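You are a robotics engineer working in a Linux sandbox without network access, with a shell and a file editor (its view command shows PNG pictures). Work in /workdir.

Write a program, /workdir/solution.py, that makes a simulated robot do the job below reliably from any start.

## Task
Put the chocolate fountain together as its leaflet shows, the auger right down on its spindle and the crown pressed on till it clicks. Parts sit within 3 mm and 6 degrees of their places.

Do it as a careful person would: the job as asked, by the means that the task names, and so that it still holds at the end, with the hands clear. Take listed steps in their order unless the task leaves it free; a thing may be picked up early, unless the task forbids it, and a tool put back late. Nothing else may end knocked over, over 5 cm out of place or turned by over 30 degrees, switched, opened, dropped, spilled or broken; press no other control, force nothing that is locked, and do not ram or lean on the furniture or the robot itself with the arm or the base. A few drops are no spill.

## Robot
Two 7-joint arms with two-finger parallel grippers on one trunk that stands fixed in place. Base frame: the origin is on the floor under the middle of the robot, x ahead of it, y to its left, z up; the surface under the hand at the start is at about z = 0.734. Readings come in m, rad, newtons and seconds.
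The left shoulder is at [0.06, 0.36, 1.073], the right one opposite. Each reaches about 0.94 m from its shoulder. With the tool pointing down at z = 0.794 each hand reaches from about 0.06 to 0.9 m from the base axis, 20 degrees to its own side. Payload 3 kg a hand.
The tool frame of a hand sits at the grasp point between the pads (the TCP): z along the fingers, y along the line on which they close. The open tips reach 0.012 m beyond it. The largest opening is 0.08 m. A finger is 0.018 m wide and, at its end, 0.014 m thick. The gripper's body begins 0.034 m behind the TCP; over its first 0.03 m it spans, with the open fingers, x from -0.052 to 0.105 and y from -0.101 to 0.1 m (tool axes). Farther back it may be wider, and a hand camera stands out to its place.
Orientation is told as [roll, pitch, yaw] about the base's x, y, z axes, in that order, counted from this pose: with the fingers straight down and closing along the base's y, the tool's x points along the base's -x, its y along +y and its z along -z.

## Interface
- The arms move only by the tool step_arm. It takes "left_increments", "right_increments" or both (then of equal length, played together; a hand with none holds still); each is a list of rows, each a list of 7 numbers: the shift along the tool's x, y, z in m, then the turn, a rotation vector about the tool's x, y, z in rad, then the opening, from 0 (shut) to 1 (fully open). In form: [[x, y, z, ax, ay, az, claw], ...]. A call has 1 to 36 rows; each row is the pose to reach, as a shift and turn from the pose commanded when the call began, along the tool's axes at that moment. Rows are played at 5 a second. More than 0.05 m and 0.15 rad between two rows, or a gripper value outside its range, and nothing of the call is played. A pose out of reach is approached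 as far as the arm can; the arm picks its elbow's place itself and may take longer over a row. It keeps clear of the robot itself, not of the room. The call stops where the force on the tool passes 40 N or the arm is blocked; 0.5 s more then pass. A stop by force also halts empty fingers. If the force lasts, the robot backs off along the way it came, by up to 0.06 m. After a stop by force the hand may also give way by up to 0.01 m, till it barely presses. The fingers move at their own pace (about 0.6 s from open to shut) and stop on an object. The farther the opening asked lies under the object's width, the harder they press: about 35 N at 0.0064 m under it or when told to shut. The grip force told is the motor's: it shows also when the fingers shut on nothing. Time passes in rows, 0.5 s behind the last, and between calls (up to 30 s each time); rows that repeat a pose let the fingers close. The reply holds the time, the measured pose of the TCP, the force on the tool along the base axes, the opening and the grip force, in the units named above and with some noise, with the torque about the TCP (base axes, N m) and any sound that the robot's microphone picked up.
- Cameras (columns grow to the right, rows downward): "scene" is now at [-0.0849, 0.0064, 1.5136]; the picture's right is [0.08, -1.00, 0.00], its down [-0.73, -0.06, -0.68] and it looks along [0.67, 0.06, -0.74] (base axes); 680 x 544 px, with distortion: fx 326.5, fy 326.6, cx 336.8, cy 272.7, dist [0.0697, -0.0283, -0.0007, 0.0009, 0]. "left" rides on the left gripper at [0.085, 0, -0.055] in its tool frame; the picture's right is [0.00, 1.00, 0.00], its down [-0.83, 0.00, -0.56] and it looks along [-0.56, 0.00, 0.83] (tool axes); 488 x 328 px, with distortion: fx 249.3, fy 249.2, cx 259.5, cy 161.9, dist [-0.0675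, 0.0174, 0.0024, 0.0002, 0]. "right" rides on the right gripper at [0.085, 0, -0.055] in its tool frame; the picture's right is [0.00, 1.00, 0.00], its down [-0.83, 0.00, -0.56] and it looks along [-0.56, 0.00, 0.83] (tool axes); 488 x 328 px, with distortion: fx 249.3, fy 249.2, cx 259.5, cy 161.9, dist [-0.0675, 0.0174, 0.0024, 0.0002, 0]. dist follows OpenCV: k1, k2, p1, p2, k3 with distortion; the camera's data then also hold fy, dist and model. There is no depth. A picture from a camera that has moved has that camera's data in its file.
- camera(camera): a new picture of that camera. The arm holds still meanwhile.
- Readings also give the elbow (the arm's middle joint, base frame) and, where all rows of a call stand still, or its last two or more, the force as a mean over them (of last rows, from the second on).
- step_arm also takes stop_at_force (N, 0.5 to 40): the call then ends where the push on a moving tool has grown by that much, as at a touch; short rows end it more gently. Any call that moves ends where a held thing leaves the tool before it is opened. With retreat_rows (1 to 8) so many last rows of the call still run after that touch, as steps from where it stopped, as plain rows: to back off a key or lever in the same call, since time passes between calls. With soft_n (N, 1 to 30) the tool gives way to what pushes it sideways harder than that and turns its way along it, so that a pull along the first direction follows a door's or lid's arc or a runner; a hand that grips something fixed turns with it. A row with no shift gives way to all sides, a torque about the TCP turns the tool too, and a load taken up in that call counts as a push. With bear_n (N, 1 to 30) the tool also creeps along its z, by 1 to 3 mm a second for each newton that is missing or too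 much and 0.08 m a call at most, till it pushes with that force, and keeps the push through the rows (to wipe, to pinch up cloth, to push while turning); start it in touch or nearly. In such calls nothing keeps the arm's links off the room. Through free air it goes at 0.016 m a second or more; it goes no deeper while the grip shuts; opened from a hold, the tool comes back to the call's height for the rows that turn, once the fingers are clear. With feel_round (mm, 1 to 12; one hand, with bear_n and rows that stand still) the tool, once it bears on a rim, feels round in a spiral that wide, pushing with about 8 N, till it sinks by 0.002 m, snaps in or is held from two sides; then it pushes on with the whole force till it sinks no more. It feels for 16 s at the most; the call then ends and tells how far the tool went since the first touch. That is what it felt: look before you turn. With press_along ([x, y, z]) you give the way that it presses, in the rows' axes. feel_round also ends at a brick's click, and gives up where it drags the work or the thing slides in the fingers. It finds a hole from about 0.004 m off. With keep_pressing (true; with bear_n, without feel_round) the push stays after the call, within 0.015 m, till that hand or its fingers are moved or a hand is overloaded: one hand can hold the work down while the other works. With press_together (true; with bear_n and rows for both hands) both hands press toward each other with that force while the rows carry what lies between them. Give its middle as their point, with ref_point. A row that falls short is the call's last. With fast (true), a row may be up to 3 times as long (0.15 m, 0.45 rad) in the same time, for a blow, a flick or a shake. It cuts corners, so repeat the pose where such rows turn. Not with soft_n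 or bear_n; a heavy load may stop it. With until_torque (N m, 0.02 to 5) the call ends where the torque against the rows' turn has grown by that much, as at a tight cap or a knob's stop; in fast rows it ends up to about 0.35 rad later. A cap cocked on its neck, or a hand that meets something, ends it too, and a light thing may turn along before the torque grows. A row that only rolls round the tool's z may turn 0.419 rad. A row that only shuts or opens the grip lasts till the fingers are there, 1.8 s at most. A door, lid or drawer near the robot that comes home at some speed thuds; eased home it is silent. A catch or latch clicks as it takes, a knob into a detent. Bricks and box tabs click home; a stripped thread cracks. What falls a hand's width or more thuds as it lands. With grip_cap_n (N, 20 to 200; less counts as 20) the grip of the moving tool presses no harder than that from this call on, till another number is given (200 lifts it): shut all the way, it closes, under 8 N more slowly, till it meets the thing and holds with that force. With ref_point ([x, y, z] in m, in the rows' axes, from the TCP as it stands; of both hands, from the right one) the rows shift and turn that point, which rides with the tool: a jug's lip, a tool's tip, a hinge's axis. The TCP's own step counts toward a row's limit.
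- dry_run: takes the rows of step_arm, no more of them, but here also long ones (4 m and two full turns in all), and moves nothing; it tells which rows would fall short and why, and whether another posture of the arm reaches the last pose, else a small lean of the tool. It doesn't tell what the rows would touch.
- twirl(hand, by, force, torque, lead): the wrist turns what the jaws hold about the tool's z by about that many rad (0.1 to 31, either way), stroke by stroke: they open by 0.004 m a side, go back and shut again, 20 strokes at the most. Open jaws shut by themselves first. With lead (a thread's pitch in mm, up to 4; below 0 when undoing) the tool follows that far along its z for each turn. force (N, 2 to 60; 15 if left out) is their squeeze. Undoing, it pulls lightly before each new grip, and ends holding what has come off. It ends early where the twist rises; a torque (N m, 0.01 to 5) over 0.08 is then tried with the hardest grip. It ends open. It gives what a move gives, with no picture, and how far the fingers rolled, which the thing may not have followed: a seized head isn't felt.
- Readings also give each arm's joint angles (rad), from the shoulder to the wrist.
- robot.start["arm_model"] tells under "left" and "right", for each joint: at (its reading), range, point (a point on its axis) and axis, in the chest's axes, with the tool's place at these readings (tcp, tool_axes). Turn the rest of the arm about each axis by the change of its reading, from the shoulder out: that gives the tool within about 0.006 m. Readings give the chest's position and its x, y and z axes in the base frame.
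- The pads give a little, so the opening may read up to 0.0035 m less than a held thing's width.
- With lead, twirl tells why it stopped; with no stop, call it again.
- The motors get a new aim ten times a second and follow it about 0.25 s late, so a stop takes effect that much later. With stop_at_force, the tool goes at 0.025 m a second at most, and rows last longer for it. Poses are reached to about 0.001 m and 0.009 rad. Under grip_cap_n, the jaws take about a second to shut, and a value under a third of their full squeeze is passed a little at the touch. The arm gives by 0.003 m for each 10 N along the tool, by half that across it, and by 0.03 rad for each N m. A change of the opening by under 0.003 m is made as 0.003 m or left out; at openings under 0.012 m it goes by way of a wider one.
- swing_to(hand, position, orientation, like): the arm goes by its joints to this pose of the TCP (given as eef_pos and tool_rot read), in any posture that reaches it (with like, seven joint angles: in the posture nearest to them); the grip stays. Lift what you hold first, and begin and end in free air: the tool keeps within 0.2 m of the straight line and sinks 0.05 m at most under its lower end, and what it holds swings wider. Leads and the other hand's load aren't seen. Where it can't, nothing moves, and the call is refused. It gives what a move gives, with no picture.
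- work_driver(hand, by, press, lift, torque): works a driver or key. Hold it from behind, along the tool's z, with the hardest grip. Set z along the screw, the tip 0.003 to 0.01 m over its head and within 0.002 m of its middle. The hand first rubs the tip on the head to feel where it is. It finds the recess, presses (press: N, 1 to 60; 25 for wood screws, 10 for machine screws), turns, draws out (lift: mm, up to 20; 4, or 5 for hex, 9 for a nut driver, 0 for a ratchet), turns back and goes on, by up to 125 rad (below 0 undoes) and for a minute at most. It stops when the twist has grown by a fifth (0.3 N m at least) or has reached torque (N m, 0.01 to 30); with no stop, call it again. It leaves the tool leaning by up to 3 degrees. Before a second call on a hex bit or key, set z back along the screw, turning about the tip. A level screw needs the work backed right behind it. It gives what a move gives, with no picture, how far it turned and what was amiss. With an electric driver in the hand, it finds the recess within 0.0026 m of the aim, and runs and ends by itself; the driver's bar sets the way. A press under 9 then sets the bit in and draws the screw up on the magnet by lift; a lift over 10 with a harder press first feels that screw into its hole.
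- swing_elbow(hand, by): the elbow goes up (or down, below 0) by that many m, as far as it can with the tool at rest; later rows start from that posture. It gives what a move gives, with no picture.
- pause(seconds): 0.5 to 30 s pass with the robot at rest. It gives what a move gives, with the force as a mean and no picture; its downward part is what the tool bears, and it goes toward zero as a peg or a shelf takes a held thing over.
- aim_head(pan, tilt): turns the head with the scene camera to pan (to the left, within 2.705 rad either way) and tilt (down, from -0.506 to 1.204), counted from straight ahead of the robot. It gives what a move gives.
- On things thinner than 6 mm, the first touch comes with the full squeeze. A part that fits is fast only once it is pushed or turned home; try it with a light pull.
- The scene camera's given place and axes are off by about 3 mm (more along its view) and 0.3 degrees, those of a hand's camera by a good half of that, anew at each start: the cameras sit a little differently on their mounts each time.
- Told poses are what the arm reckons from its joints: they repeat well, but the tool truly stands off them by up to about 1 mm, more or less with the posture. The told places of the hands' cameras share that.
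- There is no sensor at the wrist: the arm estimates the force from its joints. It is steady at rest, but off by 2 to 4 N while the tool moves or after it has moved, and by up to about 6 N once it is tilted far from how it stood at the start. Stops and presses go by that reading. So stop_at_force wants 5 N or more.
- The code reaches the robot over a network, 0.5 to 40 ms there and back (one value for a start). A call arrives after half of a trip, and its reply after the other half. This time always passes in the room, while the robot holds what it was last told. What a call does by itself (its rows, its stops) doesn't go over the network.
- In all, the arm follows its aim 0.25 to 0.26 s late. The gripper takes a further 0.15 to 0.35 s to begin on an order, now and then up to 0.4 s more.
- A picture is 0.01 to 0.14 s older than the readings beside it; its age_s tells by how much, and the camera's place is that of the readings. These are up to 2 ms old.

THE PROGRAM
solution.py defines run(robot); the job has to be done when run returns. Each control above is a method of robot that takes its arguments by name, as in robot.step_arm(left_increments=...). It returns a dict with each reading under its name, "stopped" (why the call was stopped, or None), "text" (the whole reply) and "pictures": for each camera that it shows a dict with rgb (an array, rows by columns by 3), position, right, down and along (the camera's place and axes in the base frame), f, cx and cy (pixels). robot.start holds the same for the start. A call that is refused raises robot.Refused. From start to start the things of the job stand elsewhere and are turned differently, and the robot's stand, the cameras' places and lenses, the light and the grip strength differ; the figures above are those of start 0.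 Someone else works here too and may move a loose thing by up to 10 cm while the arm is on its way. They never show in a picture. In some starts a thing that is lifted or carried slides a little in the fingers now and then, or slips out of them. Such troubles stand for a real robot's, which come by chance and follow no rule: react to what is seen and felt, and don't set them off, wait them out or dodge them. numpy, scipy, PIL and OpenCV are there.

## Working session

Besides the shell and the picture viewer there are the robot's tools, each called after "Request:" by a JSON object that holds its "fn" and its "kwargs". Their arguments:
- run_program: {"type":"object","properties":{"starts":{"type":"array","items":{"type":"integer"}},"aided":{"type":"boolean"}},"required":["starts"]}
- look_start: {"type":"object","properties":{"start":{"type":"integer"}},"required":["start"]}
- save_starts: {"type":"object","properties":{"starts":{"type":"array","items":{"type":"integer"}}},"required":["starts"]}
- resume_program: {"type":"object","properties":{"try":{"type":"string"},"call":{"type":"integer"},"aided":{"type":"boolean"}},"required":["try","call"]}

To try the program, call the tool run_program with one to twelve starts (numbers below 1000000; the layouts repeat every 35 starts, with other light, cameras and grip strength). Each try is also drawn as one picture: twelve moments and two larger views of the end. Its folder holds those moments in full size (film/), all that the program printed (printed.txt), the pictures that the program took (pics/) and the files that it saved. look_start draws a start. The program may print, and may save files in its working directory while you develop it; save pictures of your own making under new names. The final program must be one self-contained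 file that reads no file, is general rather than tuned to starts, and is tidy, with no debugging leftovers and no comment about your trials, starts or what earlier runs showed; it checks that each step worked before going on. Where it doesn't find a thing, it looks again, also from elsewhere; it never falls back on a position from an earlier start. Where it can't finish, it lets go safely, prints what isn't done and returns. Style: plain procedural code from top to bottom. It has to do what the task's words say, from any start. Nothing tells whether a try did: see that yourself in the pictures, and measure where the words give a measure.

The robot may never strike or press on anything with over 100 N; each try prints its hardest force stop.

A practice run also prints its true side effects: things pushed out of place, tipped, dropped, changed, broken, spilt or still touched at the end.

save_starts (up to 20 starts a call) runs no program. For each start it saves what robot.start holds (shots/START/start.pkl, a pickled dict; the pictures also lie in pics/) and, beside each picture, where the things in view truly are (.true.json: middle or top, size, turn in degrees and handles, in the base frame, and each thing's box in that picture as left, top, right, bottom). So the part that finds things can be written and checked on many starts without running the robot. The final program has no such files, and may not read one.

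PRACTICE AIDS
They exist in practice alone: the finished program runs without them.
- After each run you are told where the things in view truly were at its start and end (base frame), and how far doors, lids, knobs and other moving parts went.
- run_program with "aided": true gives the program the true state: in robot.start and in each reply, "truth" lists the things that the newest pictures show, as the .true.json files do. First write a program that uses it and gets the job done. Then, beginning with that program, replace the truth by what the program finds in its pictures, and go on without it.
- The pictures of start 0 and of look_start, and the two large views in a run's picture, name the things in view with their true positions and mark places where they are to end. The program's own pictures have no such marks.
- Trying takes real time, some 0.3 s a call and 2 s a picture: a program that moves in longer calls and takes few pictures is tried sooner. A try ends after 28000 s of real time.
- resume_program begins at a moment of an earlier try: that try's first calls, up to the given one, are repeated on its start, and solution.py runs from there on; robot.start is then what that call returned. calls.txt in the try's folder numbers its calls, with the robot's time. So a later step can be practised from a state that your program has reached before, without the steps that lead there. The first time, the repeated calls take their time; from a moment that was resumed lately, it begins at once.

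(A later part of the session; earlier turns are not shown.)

```bash
cd /workdir && wc -l src/*.py dev/*.py && cat src/a_head.py src/b_move.py
```

```text
  117 src/a_head.py
  314 src/b_move.py
  242 src/c_see.py
   51 src/d_look.py
   31 dev/e1.py
   31 dev/e2.py
   43 dev/e3.py
   37 dev/e4.py
   36 dev/geo.py
   28 dev/h1.py
   47 dev/lib0.py
   33 dev/load.py
    6 dev/m1.py
    7 dev/m2.py
   23 dev/m3.py
    8 dev/m4.py
   24 dev/m5.py
   17 dev/mont.py
    7 dev/p1.py
   44 dev/p2.py
   14 dev/p3.py
   11 dev/s1.py
   11 dev/s2.py
   12 dev/s3.py
   20 dev/s4.py
   18 dev/show.py
  118 dev/stub.py
   11 dev/stub2.py
   21 dev/tplan.py
   21 dev/v1.py
   27 dev/v2.py
   13 dev/v3.py
   18 dev/v4.py
   25 dev/v5.py
   13 dev/v6.py
   26 dev/v7.py
   43 dev/wrap.py
 1568 total
"""Puts the chocolate fountain together: column, auger, large tier, small tier, crown.

Every part is a body of revolution. Its pose is a pair (foot, axis): the middle of its
underside and the unit vector up its axis, in the base frame. Poses come from matching the
parts' outlines to the edges in the pictures. The dict `w` holds all that is known so far.
"""
import cv2
import numpy as np
from scipy.spatial.transform import Rotation

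MM = 0.001
UP = np.array([0.0, 0.0, 1.0])
HANDS = ("left", "right")
ORDER = ("column", "auger", "large tier", "small tier", "crown")

# Each thing's profile (radius, height; mm), with how clearly the rim at that corner shows.
PROFILES = {
    "base": [(61.7, 0, 1), (63, 8, 0), (59, 50, 0), (56, 62, 0), (86, 96, 1), (84, 98.2, 1),
             (56, 66, 1.5), (27, 66, 0.5), (26.5, 78, 0), (23.8, 79, 1), (23, 66, 0),
             (4.5, 66, 0.5), (4.5, 75.5, 0.5), (0, 75.5, 0)],
    "stand": [(32, 0, 1), (32, 7.6, 1), (18, 8, 0), (18, 45, 0.5), (12.8, 45, 0.5),
              (12.8, 8, 0), (0, 8, 0)],
    "column": [(22, 0, 1), (22, 55, 1), (19, 55, 1), (19, 100, 1), (16, 100, 1), (16, 139, 0),
               (15.3, 140, 1), (13.2, 140, 3), (13.2, 0, 1), (22, 0, 0)],
    "auger": [(0, 0, 0), (11.5, 0, 2), (11.5, 20, 0), (11.9, 22, 0), (11.7, 115, 0), (4, 115, 0),
              (4, 145, 0), (7, 146, 1), (7, 168.5, 0), (6.3, 169.8, 1), (0, 170, 0)],
    "large tier": [(61.6, 0, 1), (56, 8, 0), (48, 14, 0), (37, 19, 0), (23.6, 23.5, 0),
                   (23.6, 38, 1), (19.6, 38, 1), (19.6, 22.7, 1), (60, 0, 0)],
    "small tier": [(45.5, 0, 1), (42, 6, 0), (36, 12, 0), (29, 16, 0), (20.6, 19.5, 0),
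                   (20.6, 34, 1), (16.6, 34, 1), (16.6, 18.7, 1), (44, 0, 0)],
    "crown": [(19.2, 0, 1), (19.2, 12, 0), (28, 20.6, 1), (26, 22, 1), (13.5, 12.1, 1.5),
              (16, 12, 0), (16, 2.5, 0), (17.2, 0, 0.7), (19.2, 0, 0)],
}

# Upright cylinders (radius, bottom, top; mm) that enclose each thing.
BULK = {
    "base": [(68, 0, 70), (87, 70, 99)],
    "stand": [(32, 0, 9), (18, 0, 45)],
    "column": [(22, 0, 55), (19, 55, 100), (16, 100, 140)],
    "auger": [(12, 0, 125), (7, 125, 170)],
    "large tier": [(62, 0, 10), (50, 10, 18), (38, 18, 22), (24, 22, 38)],
    "small tier": [(46, 0, 10), (36, 10, 17), (21, 17, 34)],
    "crown": [(28, 0, 22)],
}

# How each part goes on (mm). seat: height of its foot over the table when it is home;
# hover: the same where it is lined up; entry: the same where it meets the narrow fit;
# grip, width: height and diameter of the place where it is held; lean: the hand's best
# lean in degrees. Leaning with the camera on top lets the hand go down beside the tower.
FITS = {
    "column": dict(seat=66, hover=92, entry=79, grip=118, width=32, lean=0),
    "auger": dict(seat=66, hover=218, entry=206, grip=156, width=14, lean=0),
    "large tier": dict(seat=99, hover=222, entry=144, grip=32.5, width=47, lean=-50),
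    "small tier": dict(seat=148, hover=226, entry=188, grip=28.5, width=41, lean=-45),
    "crown": dict(seat=194, hover=244, entry=206, grip=21, width=56, lean=0),
}

# The hand in its tool frame (mm): boxes (x0, x1, half width, z0, z1) for palm, housing,
# the block on its back and the camera's stalk, and the corners (x, z) of the camera.
HAND_BOXES = [(-18, 18, 103, -95, -34), (-32, 32, 45, -105, -70), (-53, -30, 18, -79, -41),
              (25, 80, 8, -95, -68)]
CAMERA_CORNERS = [(72, -60), (93, -46), (109, -68), (90, -83)]
# A finger: corners (x, y, z) of its black pad's outline, and its pieces' corners (y, z),
# with y counted outward from the gripping face.
PAD_EDGES = [(9, 0.5, 9.54), (9, 9.6, 9.54), (9, 9.6, -4.53), (-9.53, 9.1, -5), (-9.53, 0.5, -5)]
FINGER_PIECES = [[(-1, 10), (15, 10), (15, -6), (-1, -6)],
                 [(8, -5), (16, -3), (29, -22), (29, -36), (14, -36)],
                 [(-6, -27), (29, -27), (29, -40), (-6, -40)]]
CAMERA_PLACE = np.array([0.085, 0.0, -0.055])
CLEAR_SIGHT = np.array([-0.41, 0.0, 0.912])
ZOOM = 2
PAD = 4 * MM
FULL_GAP = 0.08
POINTING_DOWN = np.diag([-1.0, 1.0, -1.0])
REST_JOINTS = np.array([0.0, 0.1, 0.0, 2.0, 0.0, 1.0, 0.0])
PARK = {"left": np.array([0.36, 0.46, 1.15]), "right": np.array([0.36, -0.40, 1.15])}
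TABLE_GUESS = 0.73
TRAVEL_HEIGHT = 0.35
CARRY_GAP = 0.025

# The leaflet's card: width, length of its slope, lean from the vertical, depth of its prop.
CARD_WIDTH, CARD_SLOPE, CARD_LEAN, CARD_DEPTH = 0.42, 0.303, np.radians(30), 0.193


# ---------------------------------------------------------------- geometry

def unit(v):
    return v / np.maximum(np.linalg.norm(v, axis=-1, keepdims=True), 1e-12)


def turn(vector):
    return Rotation.from_rotvec(vector).as_matrix()


def axis_frame(axis):
    """A rotation whose z is the axis and whose y is level."""
    lean = np.arccos(np.clip(axis[2], -1, 1))
    return Rotation.from_euler("yz", [lean, np.arctan2(axis[1], axis[0])]).as_matrix()


def tool_frame(yaw, lean):
    """The tool pointing down, leaned about the line on which it closes, then yawed."""
    return Rotation.from_euler("yz", np.stack([-lean, yaw], -1)).as_matrix() @ POINTING_DOWN


def righting(axis):
    """The shortest rotation that stands the axis upright."""
    return turn(unit(np.cross(axis, UP)) * np.arccos(np.clip(axis[2], -1, 1)))


def along_polygon(corners, spacing):
    corners = np.array(corners, float)
    sides = zip(corners, np.roll(corners, -1, 0))
    return np.vstack([np.linspace(a, b, int(np.linalg.norm(b - a) / spacing) + 1, endpoint=False)
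                      for a, b in sides])


# ---------------------------------------------------------------- moving the arms

def note(w, reply):
    w["reading"] = reply
    w["heard"] += str(reply.get("heard", ""))
    return reply


def tool_pose(w, hand):
    reading = w["reading"]
    rotation = Rotation.from_euler("xyz", reading[hand + "_tool_rot"]).as_matrix()
    return np.array(reading[hand + "_eef_pos"]), rotation @ POINTING_DOWN


def is_at(w, hand, position, frame):
    here, now = tool_pose(w, hand)
    return np.linalg.norm(here - position) < 6 * MM and np.linalg.norm(now - frame) < 0.06


def play(robot, w, hand, shifts, spins=None, **options):
    """Plays rows of shifts and turns given in base axes. False if the call was stopped."""
    frame = tool_pose(w, hand)[1]
    spins = np.zeros_like(shifts) if spins is None else spins
    rows = np.column_stack([shifts @ frame, spins @ frame, [w["opening"][hand]] * len(shifts)])
    reply = robot.step_arm(**{hand + "_increments": rows.tolist()}, **options)
    return not note(w, reply)["stopped"]


def follow(robot, w, hand, shifts, spins, step=0.03):
    """Goes through waypoints given from the present pose, starting and ending gently."""
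    here, now = tool_pose(w, hand)
    way = np.vstack([np.zeros(6), np.hstack([shifts, spins])])
    legs = np.linalg.norm(np.diff(way, axis=0).reshape(-1, 2, 3), axis=2) / [step, 0.09]
    marks = np.concatenate([[0], np.cumsum(legs.max(1) + 1e-6)])
    count = int(min(np.ceil(marks[-1]) + 1, 36))
    pace = np.minimum(np.minimum(np.arange(count), np.arange(count)[::-1]) + 1, 2.5)
    rows = np.column_stack([np.interp(np.cumsum(pace) / pace.sum() * marks[-1], marks, column)
                            for column in way.T])
    done = play(robot, w, hand, rows[:, :3], rows[:, 3:])
    return done and is_at(w, hand, here + shifts[-1], turn(spins[-1]) @ now)


def move_to(robot, w, hand, position, frame=None, step=0.03):
    """A straight move. True if the tool got there."""
    here, now = tool_pose(w, hand)
    spin = np.zeros(3) if frame is None else Rotation.from_matrix(frame @ now.T).as_rotvec()
    return follow(robot, w, hand, (position - here)[None], spin[None], step)


def feel_along(robot, w, hand, shift, step=2 * MM, force=6):
    """A slow straight move that ends at a touch. True if nothing was touched."""
    count = int(np.clip(np.ceil(np.linalg.norm(shift) / step), 1, 36))
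    return play(robot, w, hand, np.linspace(shift / count, shift, count), stop_at_force=force)


def set_gap(robot, w, hand, gap):
    w["opening"][hand] = float(min(gap / FULL_GAP, 1.0))
    play(robot, w, hand, np.zeros((1, 3)))


def swing(robot, w, hand, position, frame, joints):
    """Takes an empty hand through free air to a pose, in the posture given, by short legs."""
    here, start = tool_pose(w, hand)[0], np.array(w["reading"][hand + "_joint angles"])
    shares = np.linspace(0, 1, int(np.abs(joints - start).max() / 1.3) + 2)[1:]
    postures = start + np.outer(shares, joints - start)
    _, _, places, frames = arm_frames(w, hand, postures)
    places[:, 2] = np.maximum(places[:, 2], min(here[2], position[2]) + 0.03)
    places[-1], frames[-1] = position, frame
    angles = Rotation.from_matrix(frames @ POINTING_DOWN).as_euler("xyz")
    for place, orientation, posture in zip(places.tolist(), angles.tolist(), postures.tolist()):
        try:
            reply = robot.swing_to(hand=hand, position=place, orientation=orientation,
                                   like=posture)
        except robot.Refused:
            continue
        if note(w, reply)["stopped"]:
            return False
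    return is_at(w, hand, position, frame)


def at_height(position, z):
    return np.array([position[0], position[1], z])


def rise(robot, w, hand):
    """Lifts the hand straight up over everything on the table. True if it is up there."""
    here, height = tool_pose(w, hand)[0], w["table"] + TRAVEL_HEIGHT
    if here[2] < height - 0.01:
        move_to(robot, w, hand, at_height(here, height))
    return tool_pose(w, hand)[0][2] > height - 0.03


def park(robot, w, hand):
    if np.linalg.norm(tool_pose(w, hand)[0] - PARK[hand]) < 0.02:
        return True
    joints = solve_arm(w, hand, PARK[hand][None], POINTING_DOWN[None])[0][0]
    return rise(robot, w, hand) and swing(robot, w, hand, PARK[hand], POINTING_DOWN, joints)


# ---------------------------------------------------------------- choosing how to take a part

def arm_frames(w, hand, joints):
    """Points and axes of the joints, and the tool's pose, for many postures at once."""
    model = w["arms"][hand]
    rotation = np.tile(np.eye(3), (len(joints), 1, 1))
    offset = np.tile(w["chest"], (len(joints), 1))
    points, axes = [], []
    for j in range(7):
        points.append(rotation @ model["point"][j] + offset)
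        axes.append(unit(rotation @ model["axis"][j]))
        swivel = turn(axes[j] * (joints[:, j:j + 1] - model["at"][j]))
        rotation = swivel @ rotation
        offset = np.einsum("nij,nj->ni", swivel, offset - points[j]) + points[j]
    return (np.stack(points, 1), np.stack(axes, 1), rotation @ model["tcp"] + offset,
            rotation @ np.transpose(model["tool_axes"]))


def first_guess(w, hand, positions, frames):
    """The rest posture, with shoulder and wrist turned toward each pose."""
    model = w["arms"][hand]
    joints = np.tile(REST_JOINTS, (len(positions), 1))
    outward = positions - w["chest"] - model["point"][0]
    joints[:, 0] = np.arctan2(outward[:, 1], outward[:, 0]) * np.sign(model["axis"][0][2])
    _, axes, _, now = arm_frames(w, hand, joints)
    gap = np.swapaxes(now, 1, 2) @ frames
    twist = np.arctan2(gap[:, 1, 0] - gap[:, 0, 1], gap[:, 0, 0] + gap[:, 1, 1])
    middle = np.mean(model["range"][6])
    twist = twist * np.sign(axes[0, 6] @ now[0, :, 2])
    joints[:, 6] = (twist - middle + np.pi) % (2 * np.pi) - np.pi + middle
    return joints


def solve_arm(w, hand, positions, frames, joints=None, rounds=40):
    """Elbow-up postures for many tool poses, and how awkward each is (inf: out of reach)."""
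    low, high = np.transpose(w["arms"][hand]["range"])
    low = np.where(np.arange(7) == 3, 0.5, low)
    if joints is None:
        joints = first_guess(w, hand, positions, frames)
    for k in range(rounds):
        points, axes, tcp, now = arm_frames(w, hand, joints)
        spin = Rotation.from_matrix(frames @ np.swapaxes(now, 1, 2)).as_rotvec()
        error = np.hstack([positions - tcp, 0.3 * spin])
        rates = np.concatenate([np.cross(axes, tcp[:, None] - points), 0.3 * axes], 2)
        inverse = rates @ np.linalg.inv(np.swapaxes(rates, 1, 2) @ rates + 2e-4 * np.eye(6))
        relax = -joints * [0, 0, 0.3, 0, 0.05, 0, 0] * (k < rounds - 4)
        rest = error - np.einsum("nji,nj->ni", rates, relax)
        step = relax + np.einsum("nji,ni->nj", inverse, rest)
        step /= np.maximum(1, np.abs(step).max(1, keepdims=True) / 0.25)
        joints = np.clip(joints + step, low, high)
    room = np.minimum(joints - low, high - joints)
    awkward = (np.maximum(0, 0.4 - room) ** 2).sum(1) * 8 + 0.3 * (joints[:, [2, 4]] ** 2).sum(1)
    reached = (np.linalg.norm(error, axis=1) < 2 * MM) & (room.min(1) > 0.06)
    return joints, np.where(reached, awkward, np.inf)


def hand_points(gap, spacing):
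    """Points on the hand's surface in the tool frame."""
    points = []
    outlines = [([(x0, z0), (x1, z0), (x1, z1), (x0, z1)], half)
                for x0, x1, half, z0, z1 in HAND_BOXES]
    for corners, half in outlines + [(CAMERA_CORNERS, 14)]:
        for y in np.linspace(-half, half, 2 * int(half / 30) + 3):
            points += [(x, y, z) for x, z in along_polygon(corners, spacing)]
    for out, z in ((0, 13), (14, 13), (14, -5), (26, -22)):
        points += [(x, side * (gap / MM / 2 + out), z) for x in (-9, 9) for side in (-1, 1)]
    return np.array(points) * MM


def distance_to(name, pose, points):
    """How far the points are from a thing (below 0: inside it)."""
    foot, axis = pose
    height = (points - foot) @ axis
    radius = np.linalg.norm(points - foot - height[..., None] * axis, axis=-1)
    nearest = np.inf
    for size, bottom, top in np.array(BULK[name]) * MM:
        beside, beyond = radius - size, np.maximum(bottom - height, height - top)
        outside = np.hypot(np.maximum(beside, 0), np.maximum(beyond, 0))
        nearest = np.minimum(nearest, outside + np.minimum(np.maximum(beside, beyond), 0))
    return nearest


def distance_to_leaflet(w, points):
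    """How far the points are from the leaflet, and from the wall that it stands before."""
    if w["leaflet"] is None:
        return np.full(points.shape[:-1], np.inf)
    foot, back = w["leaflet"]
    relative = points - at_height(foot, w["table"])
    depth, height = relative @ back, relative[..., 2]
    card = np.max([height * np.sin(CARD_LEAN) - depth * np.cos(CARD_LEAN),
                   np.abs(relative @ np.cross(back, UP)) - CARD_WIDTH / 2,
                   height - CARD_SLOPE * np.cos(CARD_LEAN)], 0)
    return np.minimum(card, CARD_DEPTH - depth)


def crowding(w, hand, joints, gap, ignore):
    """A cost for how close hand and forearm come to things (inf: they would touch)."""
    points, axes, tcp, frames = arm_frames(w, hand, joints)
    wrist, hinge = points[:, 4], axes[:, 5]
    forearm = axes[:, 4] * np.sign(np.sum(axes[:, 4] * (points[:, 3] - wrist), 1))[:, None]
    balls = [tcp - back * frames[:, :, 2] for back in (0.14, 0.18, 0.22)]
    balls += [wrist + along * forearm + side * hinge for along, side in
              ((0, 0), (0, 0.07), (0, -0.07), (0.08, 0.05), (0.08, -0.05), (0.17, 0), (0.26, 0))]
    skin = tcp[:, None] + hand_points(gap, 20) @ np.swapaxes(frames, 1, 2)
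    body = np.concatenate([np.stack(balls, 1), skin], 1)
    size = np.where(np.arange(body.shape[1]) < len(balls), 0.065, 0.0)
    nearest = distance_to_leaflet(w, body) - 8 * MM
    for name, pose in w["things"].items():
        if name not in ignore:
            nearest = np.minimum(nearest, distance_to(name, pose, body))
    nearest = (nearest - size).min(1)
    over_table = (body[..., 2] - size).min(1) - w["table"]
    cost = (np.maximum(0, 0.025 - nearest) / 0.02) ** 2
    return np.where((nearest > 3 * MM) & (over_table > 0), cost, np.inf)


def grip_height(name, lean):
    """Height of the pads' middle on the part; leaning pads stand on a corner over a dome."""
    corner = 9 * (np.cos(lean) + np.abs(np.sin(lean)) - 1)
    return (FITS[name]["grip"] + corner * ("tier" in name)) * MM


def open_gap(name):
    return min(FULL_GAP, (FITS[name]["width"] + 26) * MM)


def rate_column_of_poses(w, hand, name, low, top, frames, ignore):
    """Costs of going straight down from height `top` to the poses, and the upper postures."""
    joints, cost = solve_arm(w, hand, low, frames)
    fine = np.flatnonzero(np.isfinite(cost))
    if len(fine):
        cost[fine] += crowding(w, hand, joints[fine], open_gap(name), ignore)
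        for share in (0.2, 0.5, 1.0):
            higher = low[fine] + np.outer(share * (top - low[fine, 2]), UP)
            joints[fine], awkward = solve_arm(w, hand, higher, frames[fine], joints[fine], 12)
            crowded = crowding(w, hand, joints[fine], open_gap(name), ignore)
            cost[fine] = np.maximum(cost[fine], awkward + crowded)
    return joints, cost


def carry_is_possible(w, hand, joints, start, start_frames, end, end_frames):
    """Whether the arm can follow each straight move from start to end."""
    spin = Rotation.from_matrix(end_frames @ np.swapaxes(start_frames, 1, 2)).as_rotvec()
    fine = np.ones(len(joints), bool)
    for share in np.linspace(0.1, 1, 10):
        joints, cost = solve_arm(w, hand, start + share * (end - start),
                                 turn(share * spin) @ start_frames, joints, 8)
        fine &= np.isfinite(cost)
    return fine


def plan_grip(w, name, goal, hands=HANDS):
    """The best hand, lean and yaws to take the part and stand it with its foot at `goal`."""
    foot, axis = w["things"][name]
    yaws, leans = np.meshgrid(np.radians(np.arange(0, 360, 15)),
                              np.radians([-50, -45, -38, -28, -15, 0, 15, 28, 38, 45, 55]))
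    yaws, leans = yaws.ravel(), leans.ravel()
    heights = grip_height(name, leans)[:, None]
    put_frames = tool_frame(yaws, leans)
    take_frames = axis_frame(axis) @ put_frames
    takes = foot + heights * axis - PAD * take_frames[:, :, 2]
    puts = goal + heights * UP - PAD * put_frames[:, :, 2]
    travel = w["table"] + TRAVEL_HEIGHT
    top = max(travel, w["table"] + (FITS[name]["hover"] + FITS[name]["grip"] + 20) * MM)
    unlike = (np.abs(leans - np.radians(FITS[name]["lean"])) * 2.5)
    best = None
    for hand in hands:
        take_joints, take_cost = rate_column_of_poses(w, hand, name, takes, travel, take_frames,
                                                      [name])
        put_joints, put_cost = rate_column_of_poses(w, hand, name, puts, top, put_frames, ORDER)
        cost = (take_cost + unlike)[:, None] + put_cost
        cost += 0.1 * np.abs(take_joints[:, None] - put_joints).sum(2)
        cost[leans[:, None] != leans] = np.inf
        i, j = np.unravel_index(np.argsort(cost, axis=None)[:40], cost.shape)
        fine = np.isfinite(cost[i, j]) & carry_is_possible(
            w, hand, take_joints[i], takes[i] * [1, 1, 0] + travel * UP, take_frames[i],
            puts[j] * [1, 1, 0] + top * UP, put_frames[j])
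        i, j = i[np.argmax(fine)], j[np.argmax(fine)]
        if fine.any() and (best is None or cost[i, j] < best["cost"]):
            best = dict(cost=cost[i, j], hand=hand, lean=leans[i], joints=take_joints[i],
                        take=take_frames[i], put=put_frames[j])
    return best


def bulk_points(name):
    """Points on the cylinders that enclose a thing, in its own frame."""
    angles = np.linspace(0, 2 * np.pi, 16, endpoint=False)
    return np.array([(size * np.cos(a), size * np.sin(a), z) for size, bottom, top in BULK[name]
                     for z in np.arange(bottom, top, 30) for a in angles]) * MM


def carry(robot, w, hand, name, held, goal, frame):
    """Carries the part till its foot is at `goal`, no higher than what is in the way needs."""
    here, now = tool_pose(w, hand)
    shares = np.linspace(0, 1, 25)[:, None]
    spins = shares * Rotation.from_matrix(frame @ now.T).as_rotvec()
    frames = turn(spins) @ now
    line = here + shares * (goal - frame @ held[0] - here)
    skin = (held[0] + bulk_points(name) @ axis_frame(held[1]).T) @ np.swapaxes(frames, 1, 2)
    last = line[-1].copy()
    line[:, 2] = np.maximum(here[2], w["table"] + CARRY_GAP - skin[..., 2].min(1))
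    joints = solve_arm(w, hand, line, frames)[0]
    for _ in range(40):
        joints, awkward = solve_arm(w, hand, line, frames, joints, 6)
        blocked = np.isinf(awkward) | (crowding(w, hand, joints, open_gap(name), [name]) > 0.4)
        for other, pose in w["things"].items():
            if other != name:
                blocked |= distance_to(other, pose, line[:, None] + skin).min(1) < 10 * MM
        line[blocked & (line[:, 2] < max(last[2], w["table"] + TRAVEL_HEIGHT)), 2] += 8 * MM
    line[:, 2] = np.maximum.accumulate(np.concatenate([line[:, 2], [0, 0]]))[2:]
    start_and_end = [0, *range(len(line)), -1]
    line = np.vstack([here, line, last])
    return follow(robot, w, hand, line - here, spins[start_and_end])
```

```bash
cd /workdir && cat src/c_see.py src/d_look.py
```

```text
# ---------------------------------------------------------------- pictures and outlines

def edge_field(image):
    """Twice the angle of each edge's normal, as a vector that is about 1 long on the crest of
    any clear edge, however bright or dull the picture is."""
    across, down = (np.atleast_3d(cv2.Scharr(image, -1, *way)) for way in ((1, 0), (0, 1)))
    power = (across ** 2 + down ** 2).sum(2)
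    crest = cv2.GaussianBlur(cv2.dilate(power, np.ones((7, 7), np.uint8)), (0, 0), 1.0)
    grain = 12 * float(np.percentile(power[::4, ::4], 35)) + 1e-9
    field = np.dstack([(across ** 2 - down ** 2).sum(2), (2 * across * down).sum(2)])
    return field / (crest + grain)[..., None]


def make_view(picture):
    """An undistorted, enlarged picture with its camera, its edges and its edges of colour."""
    lens = np.array([[picture["f"], 0, picture["cx"]], [0, picture["fy"], picture["cy"]],
                     [0, 0, 1]])
    zoomed = np.diag([ZOOM, ZOOM, 1]) @ lens
    size = tuple(ZOOM * n for n in picture["rgb"].shape[1::-1])
    maps = cv2.initUndistortRectifyMap(lens, np.array(picture["dist"]), None, zoomed, size,
                                       cv2.CV_32FC1)
    rgb = cv2.remap(picture["rgb"].astype(np.float32), *maps, cv2.INTER_CUBIC,
                    borderMode=cv2.BORDER_REPLICATE)
    rgb = cv2.GaussianBlur(rgb, (0, 0), 0.6 * ZOOM)
    warmth = cv2.GaussianBlur(np.log((rgb[..., 0] + 40) / (rgb[..., 2] + 40)), (0, 0), 0.7 * ZOOM)
    edges = edge_field(rgb)
    axes = np.array([picture[key] for key in ("right", "down", "along")])
    return dict(rgb=rgb, edges=edges, tints=0.4 * edges + 0.8 * edge_field(warmth),
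                eye=np.array(picture["position"]), matrix=zoomed @ axes,
                free=np.ones(size[::-1], np.float32))


def project(view, points):
    matrix = np.column_stack([view["matrix"], -view["matrix"] @ view["eye"]])
    pixels = cv2.perspectiveTransform(np.asarray(points, np.float32).reshape(1, -1, 3), matrix)
    return pixels.reshape(*points.shape[:-1], 2)


def sample(view, layer, points):
    """The layer's values where (rows of) points show; 0 outside the picture."""
    pixels = project(view, points).reshape(-1, points.shape[-2], 2)
    values = cv2.remap(view[layer], pixels, None, cv2.INTER_LINEAR)
    return values.reshape(points.shape[:-1] + view[layer].shape[2:])


def expected_edges(view, points, tangents, weights):
    """What the edge field holds at points that lie on edges along these tangents, weighted."""
    u, v = unit(project(view, points + 0.5 * MM * tangents) - project(view, points)).T
    return (np.column_stack([v * v - u * u, -2 * u * v]) * weights[:, None]).astype(np.float32)


def agreement(view, layer, rows, expected):
    """How well each row of points lies on the edges expected."""
    return sample(view, layer, rows).reshape(len(rows), -1) @ expected.ravel()


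def climb(score, spread, count=400, rounds=9):
    """The parameters within about `spread` of zero that score best, and their score."""
    chance = np.random.default_rng(0)
    spread = np.array(spread, float)
    tried = np.vstack([0 * spread, chance.uniform(-1, 1, (4 * count, len(spread))) * spread])
    for _ in range(rounds):
        scores = score(tried)
        best = tried[np.argsort(-scores)[:count // 16]]
        steps = chance.normal(size=(count, len(best))) @ (best - best.mean(0)) / len(best) ** 0.5
        starts = best[(chance.random(count) ** 2 * len(best)).astype(int)]
        tried = np.vstack([best, starts + steps * chance.random((count, 1))])
    return best[0], float(scores.max())


def along_lines(corners, count):
    """Points and tangents on the middle stretches of a chain of straight edges."""
    points = np.linspace(corners[:-1], corners[1:], count + 4, axis=-2)[..., 2:-2, :]
    tangents = np.broadcast_to(unit(np.diff(corners, axis=0))[..., None, :], points.shape)
    return points.reshape(-1, 3), tangents.reshape(-1, 3)


def in_tool_frame(view):
    """A hand's view as seen from its tool, where whatever the hand holds stays put."""
    position, frame = view["tool"]
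    return dict(view, eye=(view["eye"] - position) @ frame, matrix=view["matrix"] @ frame)


def mount_error(views):
    """How far a hand's camera sits from its told place, by where it sees the open pads."""
    edges = (np.array(PAD_EDGES) * MM + [0, FULL_GAP / 2, 0])
    points, tangents = np.hstack([along_lines(edges * [1, side, 1], 7) for side in (-1, 1)])
    expected = expected_edges(views[0], points, tangents, np.ones(len(points)) / len(points))

    def score(errors):
        seen = (points - errors[:, None, :3]) @ turn(errors[:, 3:] * unit(views[0]["eye"]))
        return np.mean([agreement(view, "edges", seen, expected) for view in views], 0)

    error, match = climb(score, [7 * MM, 6 * MM, 7 * MM, 0.01], 800)
    return error[:3] * (match > 0.5)


def mask_fingers(view, gap):
    position, frame = view["tool"]
    for side in (-1, 1):
        for piece in FINGER_PIECES:
            corners = [(x, side * (gap / MM / 2 + y), z) for y, z in piece for x in (-11, 11)]
            pixels = project(view, position + np.array(corners) * MM @ frame.T)
            cv2.fillConvexPoly(view["free"], cv2.convexHull(pixels.astype(np.int32)), 0)


def hidden_by(name, pose, points, eye):
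    """Which of the points a thing hides from the eye."""
    frame = axis_frame(pose[1])
    start, ray = (points - pose[0]) @ frame / MM, unit(eye - points) @ frame
    r, z = np.array(PROFILES[name], float)[:, :2].T
    wider, higher = np.diff(r), np.diff(z) + 1e-3
    at_start = r[:-1] + (start[:, 2:] - z[:-1]) * wider / higher
    growth = ray[:, 2:] * wider / higher
    a = (ray[:, :2] ** 2).sum(1)[:, None] - growth ** 2
    b = (ray[:, :2] * start[:, :2]).sum(1)[:, None] - at_start * growth
    c = (start[:, :2] ** 2).sum(1)[:, None] - at_start ** 2
    with np.errstate(invalid="ignore", divide="ignore"):
        far = (-b + np.multiply.outer([-1, 1], np.sqrt(b * b - a * c))) / a
        share = (start[:, 2:] + far * ray[:, 2:] - z[:-1]) / higher
        return ((far > 1.0) & (share >= 0) & (share <= 1)).any((0, 2))


def outline(name, pose, eye, spacing=3.0):
    """Points and tangents of the rims and silhouettes that the eye sees, from the foot."""
    frame = axis_frame(pose[1])
    x, y, height = (eye - pose[0]) @ frame / MM
    profile = np.array(PROFILES[name], float)
    marks = [(r, z, a, 0, 0, weight) for r, z, weight in profile[profile[:, 2] > 0]
             for a in np.linspace(0, 2 * np.pi, int(25 * r ** 0.5 / spacing), endpoint=False)]
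    for first, second in zip(profile[:-1, :2], profile[1:, :2]):
        wider, higher = second - first
        reach = first[0] * higher + (height - first[1]) * wider
        if abs(reach) < abs(higher) * np.hypot(x, y):
            angle = np.arccos(reach / higher / np.hypot(x, y))
            count = int(np.hypot(wider, higher) / spacing + 0.7)
            marks += [(*(first + (k + 0.5) / count * (second - first)),
                       np.arctan2(y, x) + side * angle, wider, higher, 1)
                      for k in range(count) for side in (-1, 1)]
    r, z, angle, wider, higher, weights = np.array(marks).T[..., None]
    outward = np.hstack([np.cos(angle), np.sin(angle), 0 * angle]) @ frame.T
    points = (r * outward + z * pose[1]) * MM
    rays = unit(eye - pose[0] - points)
    tangents = unit(np.where(higher == 0, np.cross(outward, pose[1]),
                             wider * outward + higher * pose[1]))
    weights = weights[:, 0] * np.linalg.norm(np.cross(rays, tangents), axis=1)
    seen = ~hidden_by(name, pose, pose[0] + points, eye)
    return points[seen], tangents[seen], weights[seen] / weights[seen].sum()


def visible_outline(view, name, pose, others):
    """The outline without what fingers, other things or the picture's frame hide."""
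    points, tangents, weights = outline(name, pose, view["eye"])
    places = pose[0] + points
    weights = weights * sample(view, "free", places)
    weights[(places - view["eye"]) @ view["matrix"][2] < 0.02] = 0
    for other, place in others.items():
        if other != name and weights.any():
            weights[hidden_by(other, place, places, view["eye"])] = 0
    seen = weights > 0
    return points[seen], expected_edges(view, places, tangents, weights)[seen], weights.sum()


def layer_for(name):
    return "tints" if name == "auger" else "edges"


def fit(views, name, pose, others, shift, tilt=(0, 0, 0), pivot=0.0, count=240):
    """The pose near the given one that matches the views best, and how well it does (0 to 1).

    shift (mm) and tilt (degrees) bound the search along and about the views' x, y and z;
    the thing tilts about the point `pivot` up its axis.
    """
    bounds = np.concatenate([np.multiply(shift, MM), np.radians(tilt)])
    for spread in (bounds, np.minimum(bounds, [1.5 * MM] * 3 + [0.02] * 3)):
        outlines = [(view, *visible_outline(view, name, pose, others)) for view in views]
        total = sum(share for *_, share in outlines)
        if total < 0.05:
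            return pose, 0.0
        lever = pivot * pose[1]

        def score(changes):
            middles, turned = pose[0] + lever + changes[:, None, :3], turn(-changes[:, 3:])
            return sum(agreement(view, layer_for(name), middles + (points - lever) @ turned, edges)
                       for view, points, edges, share in outlines if share) / total

        change, match = climb(score, spread, count, 7)
        axis = turn(change[3:]) @ pose[1]
        pose = (pose[0] + lever + change[:3] - pivot * axis, axis)
    return pose, match


def search(w, views, name, rests, middle, radius, step=3 * MM, keep=8):
    """The likeliest poses of a thing round a place, best first, each with its match.

    rests lists the ways it may rest there, as (height of its foot, axis).
    """
    others = {other: pose for other, pose in w["things"].items() if other != name}
    soft = [dict(view, soft=cv2.GaussianBlur(view[layer_for(name)], (0, 0), 1.2)
                 * view["free"][..., None]) for view in views]
    tile = (np.mgrid[-20:20, -20:20, :1].reshape(3, -1).T * step).astype(np.float32)
    count = int(np.ceil(radius / (40 * step) - 0.5))
    corners = np.mgrid[-count:count + 1, -count:count + 1, :1].reshape(3, -1).T * 40 * step
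    size, half = BULK[name][0][0] * MM, BULK[name][-1][2] * MM / 2
    peaks = []
    for corner in corners[np.linalg.norm(corners, axis=1) < radius + 20 * step]:
        for height, axis in rests:
            foot = at_height(middle + corner, height)
            match, seen = 0, 0.5
            for view in soft:
                points, tangents, weights = outline(name, (foot, axis), view["eye"], 6.0)
                rows = tile[:, None] + (foot + points).astype(np.float32)
                edges = expected_edges(view, foot + points, tangents, weights)
                match = match + agreement(view, "soft", rows, edges)
                seen = seen + sample(view, "free", rows[:, ::9]).mean(1)
            middles = foot + half * axis + tile
            room = [distance_to(other, pose, middles) for other, pose in others.items()]
            room = np.min(room + [distance_to_leaflet(w, middles)], 0)
            match = match / seen * (room > min(size, half) - 5 * MM)
            peaks.append((match.max(), (foot + tile[match.argmax()], axis)))
    peaks = sorted(peaks, key=lambda peak: -peak[0])[:keep]
    fits = [fit(views, name, pose, others, (3, 3, 0), (0, 0, 6 * (abs(pose[1][2]) < 0.99)), half, 96)
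            for _, pose in peaks]
    return sorted(fits, key=lambda found: -found[1])


def find_leaflet(w, view):
    """The middle of the front foot of the card behind the base, and the way that it leans."""
    top = CARD_SLOPE * np.array([np.sin(CARD_LEAN), 0, np.cos(CARD_LEAN)])
    side = np.array([0, CARD_WIDTH / 2, 0])
    points, tangents = along_lines(np.array([side, side + top, top - side, -side, side]), 20)
    weights = np.ones(len(points)) / len(points)
    view = dict(view, soft=cv2.GaussianBlur(view["edges"], (0, 0), 1.0))
    behind = np.mgrid[20:100, -55:55, :1].reshape(3, -1).T * 4 * MM
    peaks = []
    for frame in turn(np.outer(np.radians(np.arange(-75, 75, 1.5)), UP)):
        feet, corners = w["things"]["base"][0] + behind @ frame.T, points @ frame.T
        edges = expected_edges(view, feet.mean(0) + corners, tangents @ frame.T, weights)
        match = agreement(view, "soft", feet[:, None] + corners, edges)
        peaks.append((match.max(), (feet[match.argmax()], frame[:, 0])))
    return max(peaks, key=lambda peak: peak[0])


# ---------------------------------------------------------------- looking for things

def look(robot, w, camera):
    """A new view. The first few of each hand, while it is wide open, calibrate its camera."""
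    view = make_view(robot.camera(camera=camera)["pictures"][camera])
    if camera in HANDS:
        gap = w["reading"][camera + "_finger_gap"]
        view["tool"] = tool_pose(w, camera)
        if gap > FULL_GAP - 0.3 * MM and len(w["pad views"][camera]) < 3:
            w["pad views"][camera].append(in_tool_frame(view))
            w["mount"][camera] = mount_error(w["pad views"][camera])
        view["eye"] = view["eye"] + view["tool"][1] @ w["mount"][camera]
        mask_fingers(view, gap)
    return view


def make_room_for(robot, w, hand):
    return park(robot, w, HANDS[hand == "left"]) and rise(robot, w, hand)


def look_down_at(robot, w, target, distance, earlier):
    """A hand's view of a place from above, from elsewhere than the earlier ones; in a list."""
    yaws, leans = np.meshgrid(np.radians(np.arange(0, 360, 20)), np.radians([-20, -10, 0, 10, 20]))
    frames = tool_frame(yaws.ravel(), leans.ravel())
    sight = frames @ CLEAR_SIGHT
    places = target - distance * sight - frames @ CAMERA_PLACE
    places[:, 2] = np.maximum(places[:, 2], w["table"] + TRAVEL_HEIGHT)
    cost = 4 * sight[:, 2]
    for view in earlier:
        apart = np.linalg.norm(places + frames @ CAMERA_PLACE - view["eye"], axis=1)
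        cost = cost + 10 * np.maximum(0, 0.2 - apart)
    choices = []
    for hand in HANDS:
        joints, awkward = solve_arm(w, hand, places, frames)
        effort = 0.1 * np.abs(joints - w["reading"][hand + "_joint angles"]).sum(1)
        total = cost + awkward + effort + crowding(w, hand, joints, FULL_GAP, [])
        choices.append((total.min(), hand, total.argmin(), joints[total.argmin()]))
    total, hand, best, joints = min(choices)
    if np.isfinite(total) and make_room_for(robot, w, hand):
        if swing(robot, w, hand, places[best], frames[best], joints):
            return [look(robot, w, hand)]
    return []


def anchored(w, view):
    """The view, shifted so that it has the base where the other views have it."""
    base = w["things"]["base"]
    seen, match = fit([view], "base", base, w["things"], (8, 8, 0))
    return dict(view, eye=view["eye"] + (base[0] - seen[0]) * (match > 0.25))
```

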